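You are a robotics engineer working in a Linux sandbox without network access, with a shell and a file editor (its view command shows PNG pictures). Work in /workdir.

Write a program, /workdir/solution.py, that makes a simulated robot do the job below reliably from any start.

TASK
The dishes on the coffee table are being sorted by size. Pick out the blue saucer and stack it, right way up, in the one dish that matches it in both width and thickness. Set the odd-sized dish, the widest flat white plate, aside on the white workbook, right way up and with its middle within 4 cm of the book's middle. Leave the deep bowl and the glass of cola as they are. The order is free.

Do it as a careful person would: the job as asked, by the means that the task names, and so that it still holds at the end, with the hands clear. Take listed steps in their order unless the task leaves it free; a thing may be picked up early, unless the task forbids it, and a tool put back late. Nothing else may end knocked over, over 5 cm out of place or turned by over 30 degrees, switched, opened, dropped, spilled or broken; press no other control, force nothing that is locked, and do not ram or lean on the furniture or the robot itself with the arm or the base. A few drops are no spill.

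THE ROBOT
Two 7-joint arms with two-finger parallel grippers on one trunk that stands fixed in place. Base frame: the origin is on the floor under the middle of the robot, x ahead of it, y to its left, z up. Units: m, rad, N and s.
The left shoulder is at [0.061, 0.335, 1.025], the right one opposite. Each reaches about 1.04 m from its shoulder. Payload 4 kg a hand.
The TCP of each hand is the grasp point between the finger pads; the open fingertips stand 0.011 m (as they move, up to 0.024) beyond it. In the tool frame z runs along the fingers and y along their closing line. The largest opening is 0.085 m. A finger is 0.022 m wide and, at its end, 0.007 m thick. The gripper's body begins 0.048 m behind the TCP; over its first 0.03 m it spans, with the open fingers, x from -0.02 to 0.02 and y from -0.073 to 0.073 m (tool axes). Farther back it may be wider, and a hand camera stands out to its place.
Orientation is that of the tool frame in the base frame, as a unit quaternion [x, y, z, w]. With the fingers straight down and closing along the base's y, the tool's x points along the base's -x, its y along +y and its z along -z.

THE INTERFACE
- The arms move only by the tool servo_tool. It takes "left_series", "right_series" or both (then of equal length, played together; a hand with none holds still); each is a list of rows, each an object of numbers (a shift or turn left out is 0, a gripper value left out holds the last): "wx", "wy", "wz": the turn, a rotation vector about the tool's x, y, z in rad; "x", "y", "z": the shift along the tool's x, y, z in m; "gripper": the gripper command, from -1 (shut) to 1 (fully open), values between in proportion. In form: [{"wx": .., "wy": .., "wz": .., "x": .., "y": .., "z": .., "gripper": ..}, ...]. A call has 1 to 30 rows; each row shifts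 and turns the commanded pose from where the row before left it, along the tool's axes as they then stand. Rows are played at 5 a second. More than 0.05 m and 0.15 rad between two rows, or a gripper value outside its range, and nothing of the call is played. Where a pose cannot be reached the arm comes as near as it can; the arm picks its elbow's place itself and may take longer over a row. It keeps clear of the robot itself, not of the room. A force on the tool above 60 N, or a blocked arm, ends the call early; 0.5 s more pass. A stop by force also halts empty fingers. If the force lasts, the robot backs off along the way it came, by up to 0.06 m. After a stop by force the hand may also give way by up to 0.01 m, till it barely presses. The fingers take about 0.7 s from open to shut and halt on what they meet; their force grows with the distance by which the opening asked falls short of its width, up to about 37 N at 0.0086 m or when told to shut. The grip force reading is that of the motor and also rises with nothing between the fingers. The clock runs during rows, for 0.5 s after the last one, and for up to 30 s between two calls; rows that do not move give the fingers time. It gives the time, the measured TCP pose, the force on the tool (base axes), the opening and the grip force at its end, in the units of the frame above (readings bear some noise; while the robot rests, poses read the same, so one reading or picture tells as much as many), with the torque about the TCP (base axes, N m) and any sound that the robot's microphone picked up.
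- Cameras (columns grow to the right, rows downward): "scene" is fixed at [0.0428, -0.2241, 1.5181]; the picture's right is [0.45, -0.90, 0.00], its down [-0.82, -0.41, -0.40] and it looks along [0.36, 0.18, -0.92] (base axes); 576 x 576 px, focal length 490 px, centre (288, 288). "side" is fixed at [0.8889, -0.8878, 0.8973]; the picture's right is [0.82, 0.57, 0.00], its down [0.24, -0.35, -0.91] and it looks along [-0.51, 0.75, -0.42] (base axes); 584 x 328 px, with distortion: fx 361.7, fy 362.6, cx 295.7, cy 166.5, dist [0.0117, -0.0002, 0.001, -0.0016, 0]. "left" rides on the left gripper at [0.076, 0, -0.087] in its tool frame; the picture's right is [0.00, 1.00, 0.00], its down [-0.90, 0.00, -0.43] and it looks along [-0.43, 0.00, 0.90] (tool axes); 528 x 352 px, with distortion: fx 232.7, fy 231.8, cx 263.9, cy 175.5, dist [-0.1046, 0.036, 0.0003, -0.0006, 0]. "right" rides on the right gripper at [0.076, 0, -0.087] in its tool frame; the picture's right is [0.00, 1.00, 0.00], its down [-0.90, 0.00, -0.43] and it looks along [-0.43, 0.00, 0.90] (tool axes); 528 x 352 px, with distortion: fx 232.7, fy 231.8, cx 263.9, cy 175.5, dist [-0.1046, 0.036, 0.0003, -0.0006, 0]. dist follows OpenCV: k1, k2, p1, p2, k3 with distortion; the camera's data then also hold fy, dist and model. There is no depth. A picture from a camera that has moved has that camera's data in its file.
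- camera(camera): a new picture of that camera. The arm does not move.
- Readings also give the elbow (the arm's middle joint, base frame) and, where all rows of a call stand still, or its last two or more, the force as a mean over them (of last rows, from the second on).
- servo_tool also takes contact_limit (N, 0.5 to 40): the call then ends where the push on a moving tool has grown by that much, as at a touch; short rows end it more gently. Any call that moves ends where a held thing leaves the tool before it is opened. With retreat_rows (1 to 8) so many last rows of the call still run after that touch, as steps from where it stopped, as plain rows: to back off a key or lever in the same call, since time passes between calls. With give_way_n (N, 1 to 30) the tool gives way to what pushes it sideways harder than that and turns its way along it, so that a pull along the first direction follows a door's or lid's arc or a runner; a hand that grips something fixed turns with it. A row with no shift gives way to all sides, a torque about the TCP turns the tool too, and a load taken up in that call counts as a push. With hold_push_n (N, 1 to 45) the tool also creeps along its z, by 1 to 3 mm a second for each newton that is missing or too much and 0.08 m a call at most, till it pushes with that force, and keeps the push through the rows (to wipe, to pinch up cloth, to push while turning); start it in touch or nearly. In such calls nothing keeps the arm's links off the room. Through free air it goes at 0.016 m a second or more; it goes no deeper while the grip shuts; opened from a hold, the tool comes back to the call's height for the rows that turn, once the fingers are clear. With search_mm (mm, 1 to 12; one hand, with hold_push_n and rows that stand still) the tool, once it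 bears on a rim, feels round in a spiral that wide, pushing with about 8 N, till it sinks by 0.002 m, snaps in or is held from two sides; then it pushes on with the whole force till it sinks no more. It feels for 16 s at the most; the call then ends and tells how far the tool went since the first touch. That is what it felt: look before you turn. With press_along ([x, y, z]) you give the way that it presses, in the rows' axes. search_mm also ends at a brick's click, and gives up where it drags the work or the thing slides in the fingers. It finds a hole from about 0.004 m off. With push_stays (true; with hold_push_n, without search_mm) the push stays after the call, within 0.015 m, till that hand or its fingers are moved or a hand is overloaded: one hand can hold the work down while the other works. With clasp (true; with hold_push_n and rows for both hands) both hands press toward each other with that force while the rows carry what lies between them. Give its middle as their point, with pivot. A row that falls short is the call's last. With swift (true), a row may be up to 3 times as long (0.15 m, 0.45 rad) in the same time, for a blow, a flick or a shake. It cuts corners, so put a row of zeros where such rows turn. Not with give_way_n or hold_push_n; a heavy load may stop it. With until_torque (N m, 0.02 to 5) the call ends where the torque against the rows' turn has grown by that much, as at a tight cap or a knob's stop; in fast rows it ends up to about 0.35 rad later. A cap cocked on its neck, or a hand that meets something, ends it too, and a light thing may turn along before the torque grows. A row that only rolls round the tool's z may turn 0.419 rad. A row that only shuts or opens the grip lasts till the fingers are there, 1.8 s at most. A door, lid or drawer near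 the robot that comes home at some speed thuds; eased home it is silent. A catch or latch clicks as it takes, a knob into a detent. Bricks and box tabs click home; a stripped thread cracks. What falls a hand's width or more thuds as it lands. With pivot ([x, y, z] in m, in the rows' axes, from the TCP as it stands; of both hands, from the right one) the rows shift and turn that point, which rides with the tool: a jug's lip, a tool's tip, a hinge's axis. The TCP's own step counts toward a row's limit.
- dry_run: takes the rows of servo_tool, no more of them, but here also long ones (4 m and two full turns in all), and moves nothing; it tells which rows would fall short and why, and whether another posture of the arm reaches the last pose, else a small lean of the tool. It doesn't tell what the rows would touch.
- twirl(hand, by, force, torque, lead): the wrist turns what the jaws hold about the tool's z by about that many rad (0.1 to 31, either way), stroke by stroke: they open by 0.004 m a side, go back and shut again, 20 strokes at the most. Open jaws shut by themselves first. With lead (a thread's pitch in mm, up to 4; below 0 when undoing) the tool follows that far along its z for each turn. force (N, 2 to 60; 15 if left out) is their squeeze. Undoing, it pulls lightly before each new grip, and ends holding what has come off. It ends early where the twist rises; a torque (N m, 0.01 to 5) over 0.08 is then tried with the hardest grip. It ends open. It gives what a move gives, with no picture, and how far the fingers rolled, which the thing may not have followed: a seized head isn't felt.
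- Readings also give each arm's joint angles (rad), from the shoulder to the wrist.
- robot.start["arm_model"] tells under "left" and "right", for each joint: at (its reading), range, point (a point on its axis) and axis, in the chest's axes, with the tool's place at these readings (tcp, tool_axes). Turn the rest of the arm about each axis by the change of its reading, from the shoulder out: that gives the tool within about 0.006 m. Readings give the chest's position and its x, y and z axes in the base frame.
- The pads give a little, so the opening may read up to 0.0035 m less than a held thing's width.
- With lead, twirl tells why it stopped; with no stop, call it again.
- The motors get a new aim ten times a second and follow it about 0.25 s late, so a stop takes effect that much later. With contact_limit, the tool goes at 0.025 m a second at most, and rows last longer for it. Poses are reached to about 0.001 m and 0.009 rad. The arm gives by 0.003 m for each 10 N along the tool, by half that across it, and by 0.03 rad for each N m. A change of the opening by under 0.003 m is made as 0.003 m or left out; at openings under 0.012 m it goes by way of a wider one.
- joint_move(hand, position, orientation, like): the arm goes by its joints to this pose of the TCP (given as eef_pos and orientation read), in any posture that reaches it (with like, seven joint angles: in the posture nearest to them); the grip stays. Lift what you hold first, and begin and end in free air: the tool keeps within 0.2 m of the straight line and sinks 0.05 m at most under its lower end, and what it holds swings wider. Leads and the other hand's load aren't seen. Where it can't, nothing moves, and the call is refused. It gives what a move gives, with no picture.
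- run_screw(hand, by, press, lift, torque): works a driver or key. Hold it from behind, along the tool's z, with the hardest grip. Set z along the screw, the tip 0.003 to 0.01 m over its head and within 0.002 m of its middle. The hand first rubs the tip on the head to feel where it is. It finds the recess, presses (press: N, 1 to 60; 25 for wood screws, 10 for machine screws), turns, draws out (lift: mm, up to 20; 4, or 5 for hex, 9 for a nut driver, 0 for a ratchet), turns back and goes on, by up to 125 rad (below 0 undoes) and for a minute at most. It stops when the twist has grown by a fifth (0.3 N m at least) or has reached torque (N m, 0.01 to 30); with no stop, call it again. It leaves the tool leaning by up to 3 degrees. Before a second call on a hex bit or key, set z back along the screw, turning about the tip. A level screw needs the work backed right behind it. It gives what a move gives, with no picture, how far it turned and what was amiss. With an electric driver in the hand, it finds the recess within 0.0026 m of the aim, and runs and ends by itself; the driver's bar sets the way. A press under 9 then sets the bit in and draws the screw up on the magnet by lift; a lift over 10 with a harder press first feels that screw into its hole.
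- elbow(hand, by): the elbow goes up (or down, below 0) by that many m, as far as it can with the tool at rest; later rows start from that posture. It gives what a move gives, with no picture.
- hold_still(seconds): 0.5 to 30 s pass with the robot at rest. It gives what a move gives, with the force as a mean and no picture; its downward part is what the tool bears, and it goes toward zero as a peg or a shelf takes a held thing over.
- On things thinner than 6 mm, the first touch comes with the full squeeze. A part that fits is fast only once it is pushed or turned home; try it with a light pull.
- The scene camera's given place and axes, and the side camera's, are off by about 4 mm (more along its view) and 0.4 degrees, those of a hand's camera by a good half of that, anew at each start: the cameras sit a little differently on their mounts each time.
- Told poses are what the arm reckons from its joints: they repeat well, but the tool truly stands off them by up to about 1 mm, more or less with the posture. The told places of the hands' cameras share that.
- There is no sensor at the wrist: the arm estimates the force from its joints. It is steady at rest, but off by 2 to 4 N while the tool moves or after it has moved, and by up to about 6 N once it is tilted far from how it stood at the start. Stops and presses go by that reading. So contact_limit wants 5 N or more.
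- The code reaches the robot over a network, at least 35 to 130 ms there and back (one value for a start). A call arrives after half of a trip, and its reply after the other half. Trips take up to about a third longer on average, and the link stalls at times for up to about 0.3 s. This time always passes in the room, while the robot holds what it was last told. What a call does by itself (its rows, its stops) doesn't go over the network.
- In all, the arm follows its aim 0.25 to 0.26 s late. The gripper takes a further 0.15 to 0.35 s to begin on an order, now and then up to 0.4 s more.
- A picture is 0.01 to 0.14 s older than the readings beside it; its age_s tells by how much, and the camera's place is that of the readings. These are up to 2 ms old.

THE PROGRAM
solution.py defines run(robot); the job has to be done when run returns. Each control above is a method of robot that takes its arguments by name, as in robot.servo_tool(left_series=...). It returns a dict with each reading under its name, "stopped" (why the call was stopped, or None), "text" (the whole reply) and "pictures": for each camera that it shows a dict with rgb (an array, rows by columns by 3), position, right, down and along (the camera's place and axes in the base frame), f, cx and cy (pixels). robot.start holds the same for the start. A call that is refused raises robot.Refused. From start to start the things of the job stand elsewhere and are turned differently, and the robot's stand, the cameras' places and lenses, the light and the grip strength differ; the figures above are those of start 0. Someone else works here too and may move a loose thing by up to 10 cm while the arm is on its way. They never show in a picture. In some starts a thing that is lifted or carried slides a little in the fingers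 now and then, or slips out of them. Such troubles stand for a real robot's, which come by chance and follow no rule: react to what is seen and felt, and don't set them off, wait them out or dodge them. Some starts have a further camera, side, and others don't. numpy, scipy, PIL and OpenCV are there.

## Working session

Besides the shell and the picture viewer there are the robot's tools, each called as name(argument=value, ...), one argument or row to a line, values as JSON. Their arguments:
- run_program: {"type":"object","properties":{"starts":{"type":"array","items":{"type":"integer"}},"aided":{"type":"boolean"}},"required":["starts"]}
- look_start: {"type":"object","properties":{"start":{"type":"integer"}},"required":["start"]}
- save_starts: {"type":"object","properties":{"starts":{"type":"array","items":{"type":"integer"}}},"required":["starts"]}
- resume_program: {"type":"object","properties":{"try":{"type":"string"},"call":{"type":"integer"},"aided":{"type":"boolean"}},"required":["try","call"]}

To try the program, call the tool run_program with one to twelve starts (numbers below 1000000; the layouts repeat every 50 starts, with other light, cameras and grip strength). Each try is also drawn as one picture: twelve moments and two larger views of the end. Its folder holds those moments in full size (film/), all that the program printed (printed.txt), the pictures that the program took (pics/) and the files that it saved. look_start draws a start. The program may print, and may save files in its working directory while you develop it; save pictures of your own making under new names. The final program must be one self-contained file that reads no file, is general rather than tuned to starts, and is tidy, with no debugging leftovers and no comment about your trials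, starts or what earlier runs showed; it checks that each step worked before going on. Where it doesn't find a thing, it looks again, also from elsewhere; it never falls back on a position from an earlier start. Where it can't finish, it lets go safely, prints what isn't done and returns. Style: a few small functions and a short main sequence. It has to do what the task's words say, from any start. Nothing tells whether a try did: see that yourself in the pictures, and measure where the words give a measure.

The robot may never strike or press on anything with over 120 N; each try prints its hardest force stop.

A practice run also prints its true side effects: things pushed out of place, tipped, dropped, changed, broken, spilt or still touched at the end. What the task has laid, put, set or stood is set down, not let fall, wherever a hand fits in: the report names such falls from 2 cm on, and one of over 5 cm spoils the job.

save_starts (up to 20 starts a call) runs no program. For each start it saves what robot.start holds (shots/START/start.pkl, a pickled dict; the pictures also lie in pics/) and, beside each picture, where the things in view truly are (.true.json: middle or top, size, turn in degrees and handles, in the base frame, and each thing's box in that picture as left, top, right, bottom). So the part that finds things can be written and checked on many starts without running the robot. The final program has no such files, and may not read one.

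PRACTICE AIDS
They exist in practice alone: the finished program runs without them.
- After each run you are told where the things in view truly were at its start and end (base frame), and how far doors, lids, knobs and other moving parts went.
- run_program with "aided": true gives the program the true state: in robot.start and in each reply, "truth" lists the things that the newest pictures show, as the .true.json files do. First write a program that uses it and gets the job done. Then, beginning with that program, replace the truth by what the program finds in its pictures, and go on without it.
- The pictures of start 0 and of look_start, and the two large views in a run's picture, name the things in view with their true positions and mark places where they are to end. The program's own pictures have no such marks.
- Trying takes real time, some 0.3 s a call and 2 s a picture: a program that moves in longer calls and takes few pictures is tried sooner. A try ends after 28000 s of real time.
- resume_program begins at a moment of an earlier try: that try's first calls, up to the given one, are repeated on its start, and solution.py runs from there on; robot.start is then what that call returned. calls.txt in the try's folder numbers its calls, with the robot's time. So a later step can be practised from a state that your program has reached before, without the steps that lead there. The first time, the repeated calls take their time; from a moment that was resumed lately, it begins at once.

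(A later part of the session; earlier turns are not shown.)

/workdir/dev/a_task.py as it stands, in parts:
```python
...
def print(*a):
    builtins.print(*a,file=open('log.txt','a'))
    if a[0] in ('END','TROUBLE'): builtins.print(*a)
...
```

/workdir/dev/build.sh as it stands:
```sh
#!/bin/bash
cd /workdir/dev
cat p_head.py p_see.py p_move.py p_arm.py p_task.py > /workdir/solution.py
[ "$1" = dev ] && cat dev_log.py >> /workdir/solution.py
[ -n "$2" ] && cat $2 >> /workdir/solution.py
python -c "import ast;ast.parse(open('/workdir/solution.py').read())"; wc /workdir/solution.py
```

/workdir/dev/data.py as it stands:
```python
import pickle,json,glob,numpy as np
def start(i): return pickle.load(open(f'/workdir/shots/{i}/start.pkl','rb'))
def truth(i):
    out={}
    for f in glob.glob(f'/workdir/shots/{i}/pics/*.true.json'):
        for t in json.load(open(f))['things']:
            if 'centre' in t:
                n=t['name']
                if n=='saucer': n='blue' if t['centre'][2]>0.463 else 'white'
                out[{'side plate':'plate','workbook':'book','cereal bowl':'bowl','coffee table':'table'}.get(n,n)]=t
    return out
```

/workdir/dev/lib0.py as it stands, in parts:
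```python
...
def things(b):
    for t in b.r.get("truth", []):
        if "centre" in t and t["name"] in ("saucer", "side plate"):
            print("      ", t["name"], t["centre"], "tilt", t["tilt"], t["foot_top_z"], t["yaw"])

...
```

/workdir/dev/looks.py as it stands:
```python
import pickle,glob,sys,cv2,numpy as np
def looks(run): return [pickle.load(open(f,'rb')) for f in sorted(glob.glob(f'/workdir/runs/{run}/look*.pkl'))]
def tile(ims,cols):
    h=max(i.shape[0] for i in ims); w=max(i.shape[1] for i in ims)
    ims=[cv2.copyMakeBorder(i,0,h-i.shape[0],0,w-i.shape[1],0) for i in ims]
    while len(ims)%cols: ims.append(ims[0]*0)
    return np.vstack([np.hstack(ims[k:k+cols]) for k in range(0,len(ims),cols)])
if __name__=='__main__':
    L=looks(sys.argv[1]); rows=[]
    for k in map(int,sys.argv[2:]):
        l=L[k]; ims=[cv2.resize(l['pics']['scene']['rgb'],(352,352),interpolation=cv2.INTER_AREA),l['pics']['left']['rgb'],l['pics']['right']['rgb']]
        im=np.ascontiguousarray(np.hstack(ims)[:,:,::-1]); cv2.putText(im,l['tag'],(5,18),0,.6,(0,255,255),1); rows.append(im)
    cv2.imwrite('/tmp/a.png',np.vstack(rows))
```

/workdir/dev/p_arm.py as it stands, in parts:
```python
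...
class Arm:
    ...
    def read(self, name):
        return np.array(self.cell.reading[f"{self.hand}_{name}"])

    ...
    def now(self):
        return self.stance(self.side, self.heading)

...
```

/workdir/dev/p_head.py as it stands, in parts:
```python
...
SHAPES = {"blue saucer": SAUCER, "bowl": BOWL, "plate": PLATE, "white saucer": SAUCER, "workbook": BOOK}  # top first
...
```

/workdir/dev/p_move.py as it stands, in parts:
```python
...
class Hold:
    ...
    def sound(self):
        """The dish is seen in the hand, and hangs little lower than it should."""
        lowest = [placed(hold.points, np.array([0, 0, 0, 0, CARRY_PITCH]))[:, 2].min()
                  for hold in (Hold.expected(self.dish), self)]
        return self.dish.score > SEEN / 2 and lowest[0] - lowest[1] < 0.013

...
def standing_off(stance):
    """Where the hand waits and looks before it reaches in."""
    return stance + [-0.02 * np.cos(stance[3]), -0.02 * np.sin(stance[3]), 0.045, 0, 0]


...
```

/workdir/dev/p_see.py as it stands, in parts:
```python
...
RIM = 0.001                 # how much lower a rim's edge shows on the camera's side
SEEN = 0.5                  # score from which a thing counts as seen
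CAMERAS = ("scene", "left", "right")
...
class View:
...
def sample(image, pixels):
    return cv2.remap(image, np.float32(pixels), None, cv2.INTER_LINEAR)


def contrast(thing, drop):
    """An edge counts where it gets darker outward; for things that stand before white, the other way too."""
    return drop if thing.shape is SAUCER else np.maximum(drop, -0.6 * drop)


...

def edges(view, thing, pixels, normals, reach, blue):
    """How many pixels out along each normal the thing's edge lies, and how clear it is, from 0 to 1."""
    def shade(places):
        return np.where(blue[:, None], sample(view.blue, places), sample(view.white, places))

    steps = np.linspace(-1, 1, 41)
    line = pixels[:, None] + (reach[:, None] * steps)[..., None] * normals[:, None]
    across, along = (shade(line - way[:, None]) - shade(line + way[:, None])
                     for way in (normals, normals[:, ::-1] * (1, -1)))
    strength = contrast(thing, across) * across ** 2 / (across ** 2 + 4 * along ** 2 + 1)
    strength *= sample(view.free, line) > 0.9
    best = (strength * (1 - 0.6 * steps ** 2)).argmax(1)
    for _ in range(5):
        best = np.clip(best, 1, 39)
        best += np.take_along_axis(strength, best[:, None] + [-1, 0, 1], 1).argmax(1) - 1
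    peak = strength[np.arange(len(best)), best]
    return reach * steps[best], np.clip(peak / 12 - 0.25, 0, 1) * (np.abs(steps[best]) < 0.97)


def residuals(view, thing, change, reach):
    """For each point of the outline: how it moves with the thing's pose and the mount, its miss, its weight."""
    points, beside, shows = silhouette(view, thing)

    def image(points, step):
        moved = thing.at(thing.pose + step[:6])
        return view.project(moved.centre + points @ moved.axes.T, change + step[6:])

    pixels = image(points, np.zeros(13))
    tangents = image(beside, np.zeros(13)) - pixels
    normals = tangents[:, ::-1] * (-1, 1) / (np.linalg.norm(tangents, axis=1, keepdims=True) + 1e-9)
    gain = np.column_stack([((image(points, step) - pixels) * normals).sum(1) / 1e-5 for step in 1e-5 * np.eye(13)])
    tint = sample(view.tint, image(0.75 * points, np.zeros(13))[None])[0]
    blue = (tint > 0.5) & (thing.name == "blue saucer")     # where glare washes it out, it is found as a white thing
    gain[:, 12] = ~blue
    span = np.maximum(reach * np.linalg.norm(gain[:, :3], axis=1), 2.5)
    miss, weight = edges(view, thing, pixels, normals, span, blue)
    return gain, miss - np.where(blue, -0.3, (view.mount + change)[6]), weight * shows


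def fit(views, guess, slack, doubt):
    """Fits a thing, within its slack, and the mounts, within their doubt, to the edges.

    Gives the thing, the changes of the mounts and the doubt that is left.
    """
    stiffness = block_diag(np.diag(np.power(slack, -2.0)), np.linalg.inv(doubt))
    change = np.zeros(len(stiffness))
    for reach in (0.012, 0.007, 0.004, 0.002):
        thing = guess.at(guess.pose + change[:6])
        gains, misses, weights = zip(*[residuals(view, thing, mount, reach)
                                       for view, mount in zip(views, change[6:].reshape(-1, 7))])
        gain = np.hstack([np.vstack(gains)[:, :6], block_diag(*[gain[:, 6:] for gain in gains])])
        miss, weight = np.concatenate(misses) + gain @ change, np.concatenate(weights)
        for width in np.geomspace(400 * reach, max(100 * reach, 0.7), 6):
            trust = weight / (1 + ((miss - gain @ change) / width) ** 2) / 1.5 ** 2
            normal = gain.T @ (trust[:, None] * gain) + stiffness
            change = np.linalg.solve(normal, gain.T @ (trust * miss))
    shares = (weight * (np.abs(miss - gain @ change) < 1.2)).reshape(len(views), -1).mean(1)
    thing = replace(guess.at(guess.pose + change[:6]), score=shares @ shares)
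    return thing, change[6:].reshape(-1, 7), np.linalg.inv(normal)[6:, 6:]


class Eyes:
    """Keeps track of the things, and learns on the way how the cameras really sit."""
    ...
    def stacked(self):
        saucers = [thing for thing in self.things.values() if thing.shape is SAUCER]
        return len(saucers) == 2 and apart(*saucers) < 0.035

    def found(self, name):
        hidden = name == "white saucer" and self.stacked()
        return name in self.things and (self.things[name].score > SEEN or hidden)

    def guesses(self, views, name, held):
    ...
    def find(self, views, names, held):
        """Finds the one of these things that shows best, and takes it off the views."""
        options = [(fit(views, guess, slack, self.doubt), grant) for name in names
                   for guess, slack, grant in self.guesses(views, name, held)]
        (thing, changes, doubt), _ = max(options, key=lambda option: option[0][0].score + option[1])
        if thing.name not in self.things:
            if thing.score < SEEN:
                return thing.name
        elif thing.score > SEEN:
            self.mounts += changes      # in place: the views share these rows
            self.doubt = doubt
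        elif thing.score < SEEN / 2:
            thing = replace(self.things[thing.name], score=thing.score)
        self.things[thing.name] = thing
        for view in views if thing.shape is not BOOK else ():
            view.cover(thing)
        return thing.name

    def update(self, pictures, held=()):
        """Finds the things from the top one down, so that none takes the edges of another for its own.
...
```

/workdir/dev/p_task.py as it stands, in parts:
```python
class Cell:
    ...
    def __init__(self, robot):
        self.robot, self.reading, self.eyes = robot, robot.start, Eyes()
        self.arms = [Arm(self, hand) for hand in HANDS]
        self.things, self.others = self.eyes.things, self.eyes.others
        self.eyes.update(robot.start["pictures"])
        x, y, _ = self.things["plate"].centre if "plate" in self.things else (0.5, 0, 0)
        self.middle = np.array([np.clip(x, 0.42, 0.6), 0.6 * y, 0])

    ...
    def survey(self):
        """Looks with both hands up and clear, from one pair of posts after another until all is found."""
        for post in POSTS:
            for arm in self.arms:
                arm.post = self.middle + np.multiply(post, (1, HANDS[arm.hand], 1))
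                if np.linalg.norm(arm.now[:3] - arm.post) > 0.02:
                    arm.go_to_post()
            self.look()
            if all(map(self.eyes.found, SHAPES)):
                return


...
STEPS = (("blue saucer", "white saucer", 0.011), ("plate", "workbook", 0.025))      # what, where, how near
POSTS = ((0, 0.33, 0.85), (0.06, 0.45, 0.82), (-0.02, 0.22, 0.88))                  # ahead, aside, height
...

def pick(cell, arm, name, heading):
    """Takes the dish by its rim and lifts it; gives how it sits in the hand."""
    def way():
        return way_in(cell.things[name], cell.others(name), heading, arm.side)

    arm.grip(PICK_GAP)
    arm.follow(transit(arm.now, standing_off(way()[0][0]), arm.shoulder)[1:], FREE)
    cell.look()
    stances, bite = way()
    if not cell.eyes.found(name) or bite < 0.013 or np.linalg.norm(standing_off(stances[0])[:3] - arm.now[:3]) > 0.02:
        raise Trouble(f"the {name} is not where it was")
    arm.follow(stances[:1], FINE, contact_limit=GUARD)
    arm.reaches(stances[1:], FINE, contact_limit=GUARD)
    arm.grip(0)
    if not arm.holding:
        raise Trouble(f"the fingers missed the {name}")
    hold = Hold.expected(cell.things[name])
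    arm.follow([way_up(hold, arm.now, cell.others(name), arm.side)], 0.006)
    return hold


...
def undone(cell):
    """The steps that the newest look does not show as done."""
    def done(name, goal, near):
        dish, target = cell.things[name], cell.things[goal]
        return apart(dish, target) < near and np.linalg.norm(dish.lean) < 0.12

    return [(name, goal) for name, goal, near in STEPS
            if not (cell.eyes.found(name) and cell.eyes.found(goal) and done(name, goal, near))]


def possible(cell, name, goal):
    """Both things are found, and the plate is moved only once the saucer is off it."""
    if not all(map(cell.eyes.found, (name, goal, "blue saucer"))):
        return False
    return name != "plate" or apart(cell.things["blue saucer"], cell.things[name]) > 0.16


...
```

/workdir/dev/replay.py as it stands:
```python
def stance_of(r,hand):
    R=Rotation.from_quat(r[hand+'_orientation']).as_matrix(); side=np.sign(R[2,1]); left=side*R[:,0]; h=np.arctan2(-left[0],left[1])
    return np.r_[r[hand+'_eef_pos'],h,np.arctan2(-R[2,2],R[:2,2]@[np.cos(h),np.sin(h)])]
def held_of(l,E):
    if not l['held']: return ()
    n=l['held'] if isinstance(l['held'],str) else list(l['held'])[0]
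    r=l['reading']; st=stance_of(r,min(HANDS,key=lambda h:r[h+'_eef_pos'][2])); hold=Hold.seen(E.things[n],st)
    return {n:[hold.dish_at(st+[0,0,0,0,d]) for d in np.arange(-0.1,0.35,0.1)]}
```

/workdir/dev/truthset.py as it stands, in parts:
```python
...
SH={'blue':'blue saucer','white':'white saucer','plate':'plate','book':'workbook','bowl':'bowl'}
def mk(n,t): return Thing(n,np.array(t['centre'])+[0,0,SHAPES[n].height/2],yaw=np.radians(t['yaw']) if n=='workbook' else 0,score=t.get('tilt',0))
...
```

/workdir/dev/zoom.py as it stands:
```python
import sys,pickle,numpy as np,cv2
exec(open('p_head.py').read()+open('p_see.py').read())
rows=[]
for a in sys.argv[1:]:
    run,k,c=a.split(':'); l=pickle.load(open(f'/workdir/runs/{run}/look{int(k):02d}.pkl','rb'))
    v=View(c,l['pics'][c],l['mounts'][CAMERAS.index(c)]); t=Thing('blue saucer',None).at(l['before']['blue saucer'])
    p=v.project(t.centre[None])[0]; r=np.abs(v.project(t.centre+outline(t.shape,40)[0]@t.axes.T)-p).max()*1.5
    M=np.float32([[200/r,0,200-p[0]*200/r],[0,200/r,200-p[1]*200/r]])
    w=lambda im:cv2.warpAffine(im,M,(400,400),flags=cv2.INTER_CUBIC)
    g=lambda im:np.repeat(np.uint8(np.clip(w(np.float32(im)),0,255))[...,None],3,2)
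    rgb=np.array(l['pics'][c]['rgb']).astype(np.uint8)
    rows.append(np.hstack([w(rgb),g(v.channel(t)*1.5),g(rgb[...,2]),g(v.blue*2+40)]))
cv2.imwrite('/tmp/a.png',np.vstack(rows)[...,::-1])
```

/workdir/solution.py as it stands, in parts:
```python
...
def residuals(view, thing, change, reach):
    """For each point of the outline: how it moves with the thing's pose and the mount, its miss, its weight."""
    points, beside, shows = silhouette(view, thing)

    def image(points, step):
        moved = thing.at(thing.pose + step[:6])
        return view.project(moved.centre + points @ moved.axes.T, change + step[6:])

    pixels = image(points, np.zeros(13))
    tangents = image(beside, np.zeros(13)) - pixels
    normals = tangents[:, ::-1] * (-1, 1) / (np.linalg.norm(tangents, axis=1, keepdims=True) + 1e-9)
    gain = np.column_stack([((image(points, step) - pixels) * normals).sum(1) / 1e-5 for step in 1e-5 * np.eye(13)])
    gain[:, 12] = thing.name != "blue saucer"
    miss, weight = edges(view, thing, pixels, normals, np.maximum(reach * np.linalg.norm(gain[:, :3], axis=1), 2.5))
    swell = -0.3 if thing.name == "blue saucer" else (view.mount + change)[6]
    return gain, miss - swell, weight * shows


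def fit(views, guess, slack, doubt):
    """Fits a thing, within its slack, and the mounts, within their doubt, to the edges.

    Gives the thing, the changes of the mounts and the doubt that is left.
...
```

```bash
cd /workdir/dev; cat /tmp/bash_jobs.1000/e83cbc01fc95/std*; cat > cmp.py <<'E'
import sys,numpy as np
def load(f):
    D={}
    for l in open(f):
        p=l.rstrip('\n').split(' | '); D[p[0]]=p[1:]
    return D
A,B=load(sys.argv[1]),load(sys.argv[2])
def v(s):
    w=s.replace('!','').split()[1:]
    return [float(x) for x in w if x not in('?','--')]
for name,D in (('old',A),('new',B)):
    for j in range(5):
        e=np.array([v(p[j]) for p in D.values() if len(v(p[j]))==4]); print(name,j,len(e),'err med/95/max',np.percentile(e[:,1],[50,95,100]).round(1),'!',sum('!' in p[j] for p in D.values()),'tilt>3',(abs(e[:,3])>3).sum())
for k in A:
    a,b=v(A[k][0]),v(B[k][0])
    if not a or not b or abs(a[0]-b[0])>.3 or (len(a)>1 and len(b)>1 and (abs(a[1]-b[1])>1.2 or abs(a[3]-b[3])>2 or b[1]>3.5 or abs(b[3])>3)): print(k,'|',A[k][0],'|',B[k][0])
E
python cmp.py /tmp/old.txt /tmp/new.txt
```

```text
   401  11934  60560 /tmp/old.txt
   401  11934  60561 /tmp/new.txt
   802  23868 121121 total
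old 0 286 err med/95/max [  1.5   4.7 321.9] ! 35 tilt>3 8
old 1 268 err med/95/max [1.3 3.5 5.4] ! 13 tilt>3 0
old 2 286 err med/95/max [1.4 3.4 5.4] ! 10 tilt>3 0
old 3 285 err med/95/max [1.5 3.8 6.7] ! 26 tilt>3 0
old 4 286 err med/95/max [1.5 4.  6.4] ! 25 tilt>3 0
new 0 286 err med/95/max [  1.4   3.9 418.4] ! 25 tilt>3 6
new 1 268 err med/95/max [1.3 3.5 5.4] ! 14 tilt>3 0
new 2 286 err med/95/max [1.4 3.3 5.4] ! 11 tilt>3 0
new 3 285 err med/95/max [1.5 3.8 6.7] ! 27 tilt>3 0
new 4 286 err med/95/max [1.5 3.9 6.4] ! 25 tilt>3 0
010_start2   4 hover | blue 0.56  1.6  2.0 -0  | blue 0.92  1.1  2.3  1 
010_start2   5 surve | blue 0.63  1.5  0.3  1  | blue 1.74  1.1  0.3  0 
010_start2   6 stand | blue 0.36  2.7  0.4  1  | blue 0.90  1.6  0.3  1 
010_start2   7 lifte | blue 0.31  2.8  0.4  1  | blue 0.90  1.8  0.3  1 
010_start2   9 surve | blue 0.54  3.0  0.4  1  | blue 1.68  1.8  0.3  0 
010_start5   4 hover | blue 0.54  2.1 -1.4 -0  | blue 0.99  0.4 -0.6 -0 
010_start5   6 stand | blue 0.38  9.2  1.3  3! | blue 0.47  1.7 -0.0  0 
010_start5   7 lifte | blue 0.68  5.8  1.4  8! | blue 0.45  2.0 -0.1  0 
010_start5   8 hover | blue 0.39  8.8  1.2  2! | blue 0.49  2.4 -0.0  0 
010_start7   9 surve | blue 1.49  1.8  2.4  2  | blue 1.49  2.6  0.2 -1 
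010_start8   5 surve | blue 1.97  3.0  0.1  0  | blue 2.00  2.0  1.6  3 
010_start9   4 hover | blue 1.32  1.1  5.7 -5! | blue 1.37  1.3  5.7 -5!
011_start12  0 start | blue 1.67  2.8 -6.9  3! | blue 1.04  2.8 -7.5  3!
011_start12  1 surve | blue 1.28  2.7  0.0  0  | blue 0.80  2.4  0.0  0 
011_start12  5 surve | blue 1.90  1.3  1.6  3  | blue 1.91  0.9  0.3  0 
011_start13  1 surve | blue 2.12  2.5  0.0  0  | blue 2.02  1.1  0.0  0 
011_start13  4 hover | blue 1.46  0.9  6.3 -2! | blue 1.70  1.1  3.3  1!
011_start13  5 surve | blue 1.45  0.5  0.1  0  | blue 2.05  1.0  0.4  1 
011_start13  6 stand | blue 1.06  0.9  0.2  0  | blue 1.07  2.6  0.1  0 
011_start13  9 surve | blue 1.26  3.4  0.3  1  | blue 2.05  0.5  0.3  0 
011_start17  4 hover | blue 1.99  1.8  0.6 -0  | blue 1.89  0.4 -0.1 -0 
011_start17  5 surve | blue 1.88  2.9  0.3  1  | blue 1.91  1.4 -0.0  0 
011_start17  6 stand | blue 0.47  3.2  0.4  1  | blue 0.47  1.7  0.1  0 
011_start17  7 lifte | blue 0.45  4.0  0.5  1! | blue 0.43  2.0  0.2  1 
011_start17  8 hover | blue 0.43  4.8  0.6  1! | blue 0.40  2.4  0.3  1 
011_start17  9 surve | blue 1.77  3.0  5.3  2! | blue 1.79  0.5 -0.1  0 
011_start18  5 surve | blue 1.12  3.5 -0.0  0! | blue 1.25  3.7 -0.0  0!
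011_start18  7 lifte | blue 1.00  3.9 -0.0  0! | blue 1.00  3.7 -0.0  0!
011_start18  8 hover | blue 1.00  4.0 -0.0  0! | blue 1.00  3.9 -0.0  0!
011_start18  9 surve | blue 1.17  3.5 -0.0  0! | blue 1.15  3.6 -0.0  0!
011_start19  1 surve | blue 3.00  3.6  0.0  0! | blue 3.00  3.6  0.0  0!
011_start19  4 surve | blue 0.02 321.9 -293.0 -72! | blue 0.10 322.0 -293.0 -72!
011_start19  5 stand | blue 0.65  6.7  0.1  0! | blue 0.11 418.4 -8.0  0!
011_start19  6 troub | blue 0.69  5.7  0.0  0! | blue 0.71  5.8  0.0  0!
011_start19  7 surve | blue 1.33  4.7  0.0  0! | blue 1.35  4.8  0.0  0!
011_start19  8 stand | blue 1.30  4.5  0.0  0! | blue 1.32  4.6  0.0  0!
011_start19  9 lifte | blue 0.49  3.8  1.4 -1! | blue 0.53  3.9  1.4 -1!
011_start19 10 troub | blue 1.17  6.1  0.1  0! | blue 1.21  6.0  0.1  0!
011_start19 14 troub | blue 0.01 142.2 -11.0  1! | blue 0.01 142.3 -11.0  1!
011_start19 15 surve | blue 0.01 89.6 -268.0 -58! | blue 0.04 89.7 -268.0 -58!
011_start21  8 hover | blue 1.00  2.6  0.5  1  | blue 0.96  0.9  0.2  1 
016_start10  7 held  | blue 0.27  1.2 -0.4 -0  | blue 0.18  6.3 -0.9 -1!
016_start12  0       | blue 1.03  2.7  0.0  0  | blue 0.71  1.7  0.0  0 
016_start12  1       | blue 0.93  0.8  0.0  0  | blue 0.61  1.6  0.0  0 
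016_start12  2 held  | blue 0.50  4.6  9.7 -6! | blue 0.38  1.1  0.3  1 
016_start19  0       | blue 3.00  4.0  0.0  0! | blue 3.00  4.0  0.0  0!
016_start19  5       | blue 0.43  4.6  0.6  1! | blue 0.44  4.2  0.5  1!
016_start19  6 held  | blue 0.41  4.9  0.7  1! | blue 0.42  4.4  0.6  1!
016_start19  7 held  | blue 0.97  5.2  0.6  1! | blue 0.97  4.6  0.5  1!
018_start2   3 held  | blue 0.40  3.3  2.0 -0  | blue 1.03  1.2  0.6 -0 
018_start2   4       | blue 0.64  0.8 -0.5 -0  | blue 1.21  1.3 -0.6 -0 
018_start2   5       | blue 0.37  1.1  2.5  5  | blue 1.73  1.0  0.4  1 
018_start2   6       | blue 0.44  1.9  0.3  1  | blue 1.86  1.3  0.3  1 
018_start2   7       | blue 0.32  7.6 -0.0  0! | blue 1.56  0.5  0.7  1 
018_start3   5       | blue 1.91  1.2  4.9  2! | blue 1.79  0.9  2.6  5 
018_start4   4       | blue 1.74  0.4  2.3  5  | blue 1.74  0.4  2.3  5 
018_start5   3 held  | blue 0.91  2.0  1.7  0  | blue 1.89  1.5  1.5  0 
018_start5   4       | blue 0.82  3.8  2.3  5! | blue 0.93  2.9  2.3  5 
018_start5   5       | blue 0.94  6.0  5.4  3! | blue 1.32  3.8  0.0  0!
```

```bash
cd /workdir/dev; sed -i 's/g(v.channel(t)\*1.5),g(rgb\[...,2\]),g(v.blue\*2+40)/g(v.blue*1.5),g(v.white),g(v.tint*255)/' zoom.py; python zoom.py 016_start12:0:scene 016_start12:0:left 016_start12:1:scene 016_start12:1:right
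```

```text
(no output)
```

View /tmp/a.png

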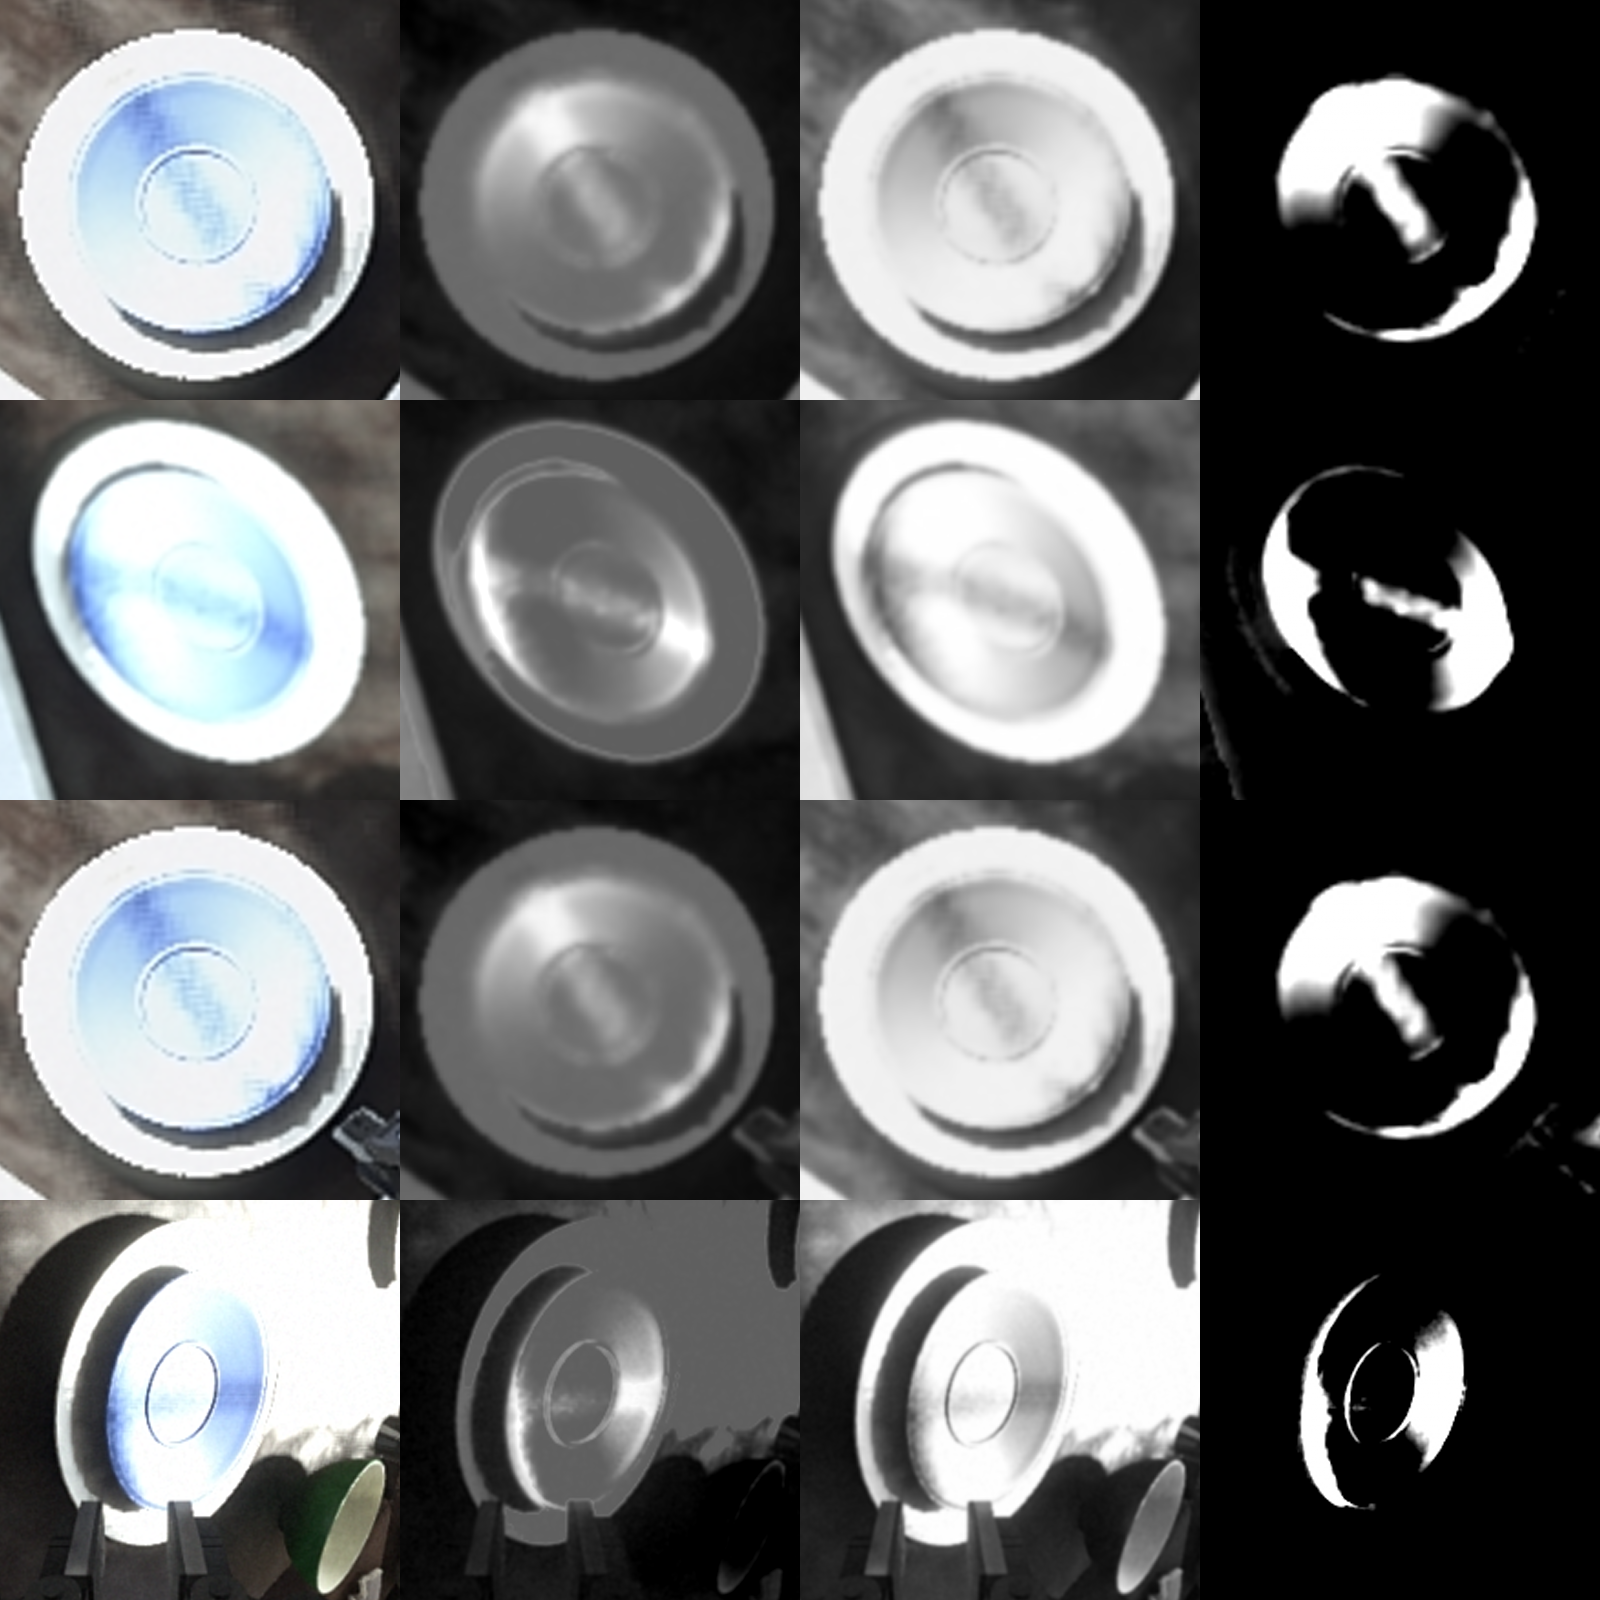

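```bash
cd /workdir/dev; python - <<'E'
s=open('p_see.py').read()
a=s.index('def edges('); b=s.index('def residuals(')
s=s[:a]+'''def edges(view, thing, pixels, normals, reach, washed):
    """How many pixels out along each normal the thing's edge lies, and how clear it is, from 0 to 1.

    Where glare has washed the blue saucer out, an edge in brightness counts for it too.
    """
    steps = np.linspace(-1, 1, 41)
    line = pixels[:, None] + (reach[:, None] * steps)[..., None] * normals[:, None]

    def edge_in(image):
        ways = normals[:, None], normals[:, None, ::-1] * (1, -1)
        across, along = (sample(image, line - way) - sample(image, line + way) for way in ways)
        return contrast(thing, across) * across ** 2 / (across ** 2 + 4 * along ** 2 + 1)

    strength = edge_in(view.white) * (sample(view.free, line) > 0.9)
    if thing.name == "blue saucer":
        strength = np.maximum(strength * washed[:, None], edge_in(view.blue) * (sample(view.free, line) > 0.9))
    best = (strength * (1 - 0.6 * steps ** 2)).argmax(1)
    for _ in range(5):
        best = np.clip(best, 1, 39)
        best += np.take_along_axis(strength, best[:, None] + [-1, 0, 1], 1).argmax(1) - 1
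    peak = strength[np.arange(len(best)), best]
    return reach * steps[best], np.clip(peak / 12 - 0.25, 0, 1) * (np.abs(steps[best]) < 0.97)


'''+s[b:]
s=s.replace('''    strength = edge_in(view.white) * (sample(view.free, line) > 0.9)
    if thing.name == "blue saucer":
        strength = np.maximum(strength * washed[:, None], edge_in(view.blue) * (sample(view.free, line) > 0.9))
''','''    strength = edge_in(view.white)
    if thing.name == "blue saucer":
        strength = np.maximum(strength * washed[:, None], edge_in(view.blue))
    strength *= sample(view.free, line) > 0.9
''')
a=s.index('    tint = sample(view.tint, image'); b=s.index('def fit(')
s=s[:a]+'''    gain[:, 12] = thing.name != "blue saucer"
    span = np.maximum(reach * np.linalg.norm(gain[:, :3], axis=1), 2.5)
    washed = sample(view.tint, image(0.75 * points, np.zeros(13))[None])[0] < 0.5
    miss, weight = edges(view, thing, pixels, normals, span, washed)
    swell = -0.3 if thing.name == "blue saucer" else (view.mount + change)[6]
    return gain, miss - swell, weight * shows


'''+s[b:]
open('p_see.py','w').write(s)
E
cat > t_first.py <<'E'
import sys,os
from truthset import *
exec(open(sys.argv[1]).read())
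for i in sorted(map(int,os.listdir('/workdir/shots'))):
    if len(sys.argv)>2 and not eval(sys.argv[2]): continue
    T={SH[n]:mk(SH[n],t) for n,t in data.truth(i).items() if n in SH}
    E=Eyes(); E.update(data.start(i)['pictures']); out=f'{i:4}'
    for n in SHAPES:
        t=E.things.get(n)
        if t is None: out+=f" | {n[:4]} {'--':14}"; continue
        if n not in T: out+=f" | {n[:4]} {t.score:.2f} {'?':9}"; continue
        d=(t.centre-T[n].centre)*1e3; e=np.linalg.norm(d[:2]); out+=f" | {n[:4]} {t.score:.2f} {e:4.1f} {d[2]:3.0f}{'!' if e>12 or abs(d[2])>4 else ' '}"
    print(out,flush=True)
E
(OMP_NUM_THREADS=1 python t_first.py p_see.py > /tmp/first.txt &  OMP_NUM_THREADS=1 timeout 550 python t_blue.py p_see.py 016,018 > /tmp/new2.txt; wait); grep -E '^01[68]' /tmp/old.txt > /tmp/old2.txt; python cmp.py /tmp/old2.txt /tmp/new2.txt; awk '$4<1.3 || /!/' /tmp/first.txt
```

```text
old 0 73 err med/95/max [1.4 4.7 7.6] ! 12 tilt>3 4
old 1 55 err med/95/max [1.1 4.5 5.4] ! 5 tilt>3 0
old 2 73 err med/95/max [1.2 4.1 5.4] ! 6 tilt>3 0
old 3 72 err med/95/max [1.7 3.8 6.7] ! 8 tilt>3 0
old 4 73 err med/95/max [1.2 4.9 6.3] ! 10 tilt>3 0
new 0 73 err med/95/max [1.4 4.7 6.5] ! 8 tilt>3 4
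new 1 55 err med/95/max [1.1 4.5 5.4] ! 5 tilt>3 0
new 2 73 err med/95/max [1.2 4.1 5.4] ! 6 tilt>3 0
new 3 72 err med/95/max [1.7 3.8 6.8] ! 9 tilt>3 0
new 4 73 err med/95/max [1.3 4.9 6.3] ! 11 tilt>3 0
016_start12  0       | blue 1.03  2.7  0.0  0  | blue 1.03  4.9  0.0  0!
016_start12  2 held  | blue 0.50  4.6  9.7 -6! | blue 0.43  0.4  0.6  1 
016_start19  0       | blue 3.00  4.0  0.0  0! | blue 3.00  4.0  0.0  0!
016_start19  5       | blue 0.43  4.6  0.6  1! | blue 0.44  4.5  0.6  1!
016_start19  6 held  | blue 0.41  4.9  0.7  1! | blue 0.42  5.1  0.7  1!
016_start19  7 held  | blue 0.97  5.2  0.6  1! | blue 0.94  5.1  0.6  1!
018_start2   3 held  | blue 0.40  3.3  2.0 -0  | blue 1.11  1.1  0.3 -1 
018_start2   4       | blue 0.64  0.8 -0.5 -0  | blue 1.39  1.0 -0.5 -0 
018_start2   5       | blue 0.37  1.1  2.5  5  | blue 1.59  1.1  2.5  5 
018_start2   6       | blue 0.44  1.9  0.3  1  | blue 1.95  1.5  0.3  1 
018_start2   7       | blue 0.32  7.6 -0.0  0! | blue 1.59  0.7  0.7  1 
018_start4   4       | blue 1.74  0.4  2.3  5  | blue 1.74  0.4  2.3  5 
018_start5   3 held  | blue 0.91  2.0  1.7  0  | blue 1.91  1.8  1.6  0 
018_start5   4       | blue 0.82  3.8  2.3  5! | blue 1.14  3.3  2.3  5 
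018_start5   5       | blue 0.94  6.0  5.4  3! | blue 0.96  6.5  2.8  5!
   4 | blue 3.00  2.1  -4! | bowl 1.45  2.8  -0  | plat 1.77  2.6  -4! | whit 1.19  1.6   0  | work 1.30  5.0   0 
  12 | blue 1.48  2.3  -7! | bowl 1.35  1.6  -0  | plat 2.35  0.9   0  | whit 1.84  1.6   0  | work 1.29  1.8  -0 
  17 | blue 1.21  2.1   0  | bowl 2.14  0.9  -0  | plat 1.45  1.1   0  | whit 1.82  0.4   0  | work 1.24  0.4  -0 
  25 | blue 1.23  1.4   0  | bowl 0.68  0.7  -0  | plat 1.28  1.5   0  | whit 1.25  1.1  -0  | work 1.09  2.0  -0 
  50 | blue 1.95  1.7  -6! | bowl 1.32  0.6  -0  | plat 1.86  0.8   0  | whit 1.09  1.2   0  | work 1.34  0.7  -0 
  67 | blue 1.03  0.8  -6! | bowl 2.35  2.3  -0  | plat 1.13  1.7   0  | whit 1.64  2.2  -0  | work 0.62  3.4   0 
  69 | blue 1.29  3.3   0  | bowl 1.30  3.5  -0  | plat 1.29  3.5   0  | whit 1.05  3.5  -0  | work 1.20  2.1  -0 
  71 | blue 1.22  3.3   0  | bowl 1.65  0.7  -0  | plat 1.26  3.2   0  | whit 1.54  1.5  -0  | work 1.72  2.2  -0 
  75 | blue --             | bowl 1.14  4.3  -0  | plat 1.23  3.5   0  | whit 1.27  3.5  -0  | work 1.42  2.4  -0 
  79 | blue 1.27  4.2   0  | bowl 1.75  0.6   0  | plat 1.27  0.4   0  | whit 1.33  0.7   0  | work 1.18  0.7  -0 
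 116 | blue 3.00  0.7  -4! | bowl 1.18  1.9  -0  | plat 2.69  0.5   0  | whit 1.91  2.2  -0  | work 1.47  1.6  -0 
 117 | blue 1.19  1.5  -4! | bowl 2.04  2.9  -0  | plat 1.23  1.4   0  | whit 1.63  1.1  -0  | work 1.19  1.0  -0 
 129 | blue 1.19  3.8  -5! | bowl 1.63  0.4  -0  | plat 1.19  0.6   0  | whit 1.33  0.9  -0  | work 0.88  1.0   0 
```

```bash
cd /workdir/dev; python - <<'E'
from looks import *
import data
rows=[]
for i in (75,25):
    p=data.start(i)['pictures']; rows.append(np.hstack([cv2.resize(p['scene']['rgb'],(440,440),interpolation=cv2.INTER_AREA)]+[cv2.resize(p[c]['rgb'],(660,440)) for c in ('left','right')]))
cv2.imwrite('/tmp/a.png',np.vstack(rows)[...,::-1])
E
python t_first.py p_see_v2.py "i==75"
```

```text
  75 | blue --             | bowl 1.14  4.3  -0  | plat 1.23  3.5   0  | whit 1.27  3.5  -0  | work 1.42  2.4  -0 
```

View /tmp/a.png

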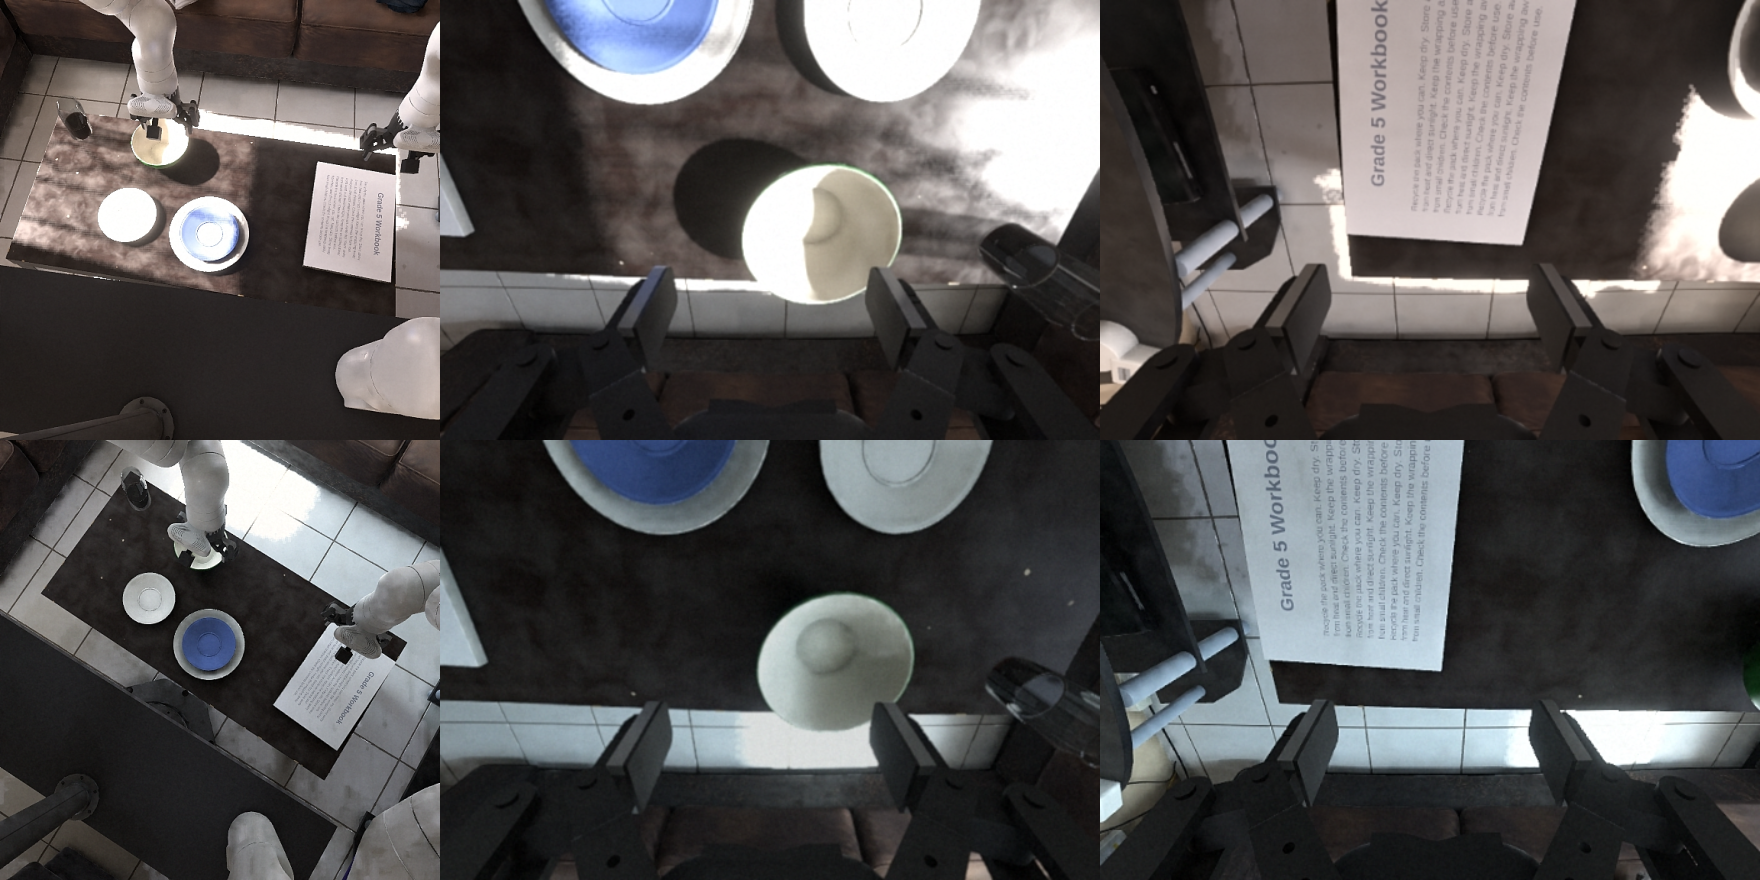

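```bash
cd /workdir/dev; python - <<'E'
import re
def sub(f,*pairs):
    s=open(f).read()
    for a,b in pairs:
        assert a in s,(f,a); s=s.replace(a,b)
    open(f,'w').write(s)
sub('p_see.py',
('SEEN = 0.5                  # score from which a thing counts as seen','SEEN, CLEAR = 0.25, 0.5     # scores from which a thing counts as seen, and as seen well'),
('''    def found(self, name):
        hidden = name == "white saucer" and self.stacked()
        return name in self.things and (self.things[name].score > SEEN or hidden)
''','''    def score(self, name):
        """How well the newest pictures show the thing. A stack shows by its upper saucer."""
        if name == "white saucer" and self.stacked():
            name = "blue saucer"
        return self.things[name].score if name in self.things else 0
'''),
('''        if thing.name not in self.things:
            if thing.score < SEEN:
                return thing.name
        elif thing.score > SEEN:
            self.mounts += changes      # in place: the views share these rows
            self.doubt = doubt
        elif thing.score < SEEN / 2:
            thing = replace(self.things[thing.name], score=thing.score)
''','''        if thing.score < SEEN:
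            if thing.name not in self.things:
                return thing.name
            thing = replace(self.things[thing.name], score=thing.score)
        elif thing.score > CLEAR and thing.name in self.things:
            self.mounts += changes      # in place: the views share these rows
            self.doubt = doubt
'''))
sub('p_move.py',('self.dish.score > SEEN / 2','self.dish.score > SEEN'))
sub('p_arm.py',('''until all is found."""
        for post in POSTS:''','''until all is seen well."""
        best = np.zeros(len(SHAPES))
        for post in POSTS:'''),
('''            if all(map(self.eyes.found, SHAPES)):
                return
''','''            best = np.maximum(best, [self.eyes.score(name) for name in SHAPES])
            if best.min() > CLEAR:
                break
        self.found = {name for name, score in zip(SHAPES, best) if score > SEEN}
'''),
('self.robot, self.reading, self.eyes = robot, robot.start, Eyes()','self.robot, self.reading, self.eyes, self.found = robot, robot.start, Eyes(), set()'))
sub('p_task.py',
('def pick(cell, arm, name, heading):','def pick(cell, arm, name, heading, wary):'),
('''    if not cell.eyes.found(name) or bite < 0.013 or np.linalg.norm(standing_off(stances[0])[:3] - arm.now[:3]) > 0.02:
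''','''    moved = np.linalg.norm(standing_off(stances[0])[:3] - arm.now[:3]) > 0.02
    if moved or bite < 0.013 or (wary and cell.eyes.score(name) < SEEN):
'''),
('pick(cell, arm, name, heading)\n','pick(cell, arm, name, heading, wary)\n'),
('np.linalg.norm(dish.lean) < 0.12','np.linalg.norm(dish.lean) < 0.2'),
('''    return [(name, goal) for name, goal, near in STEPS
            if not (cell.eyes.found(name) and cell.eyes.found(goal) and done(name, goal, near))]''',
'''    return [(name, goal) for name, goal, near in STEPS if not ({name, goal} <= cell.found and done(name, goal, near))]'''),
('''    if not all(map(cell.eyes.found, (name, goal, "blue saucer"))):''','''    if not {name, goal, "blue saucer"} <= cell.found:'''),
('The steps that the newest look','The steps that the newest survey'))
E
grep -n "found" p_*.py | grep -v p_see_; ./build.sh dev
```

```text
p_head.py:3:The things are found by fitting their outlines to the edges in the pictures. A dish is taken by its
p_task.py:25:        """Looks with both hands up and clear, from one pair of posts after another until all is found."""
p_task.py:32:            if all(map(self.eyes.found, SHAPES)):
p_task.py:52:    if not cell.eyes.found(name) or bite < 0.013 or np.linalg.norm(standing_off(stances[0])[:3] - arm.now[:3]) > 0.02:
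p_task.py:135:            if not (cell.eyes.found(name) and cell.eyes.found(goal) and done(name, goal, near))]
p_task.py:139:    """Both things are found, and the plate is moved only once the saucer is off it."""
p_task.py:140:    if not all(map(cell.eyes.found, (name, goal, "blue saucer"))):
  897  5328 44155 /workdir/solution.pyTraceback (most recent call last):
  File "<stdin>", line 35, in <module>
  File "<stdin>", line 5, in sub
AssertionError: ('p_arm.py', 'until all is found."""\n        for post in POSTS:')
```

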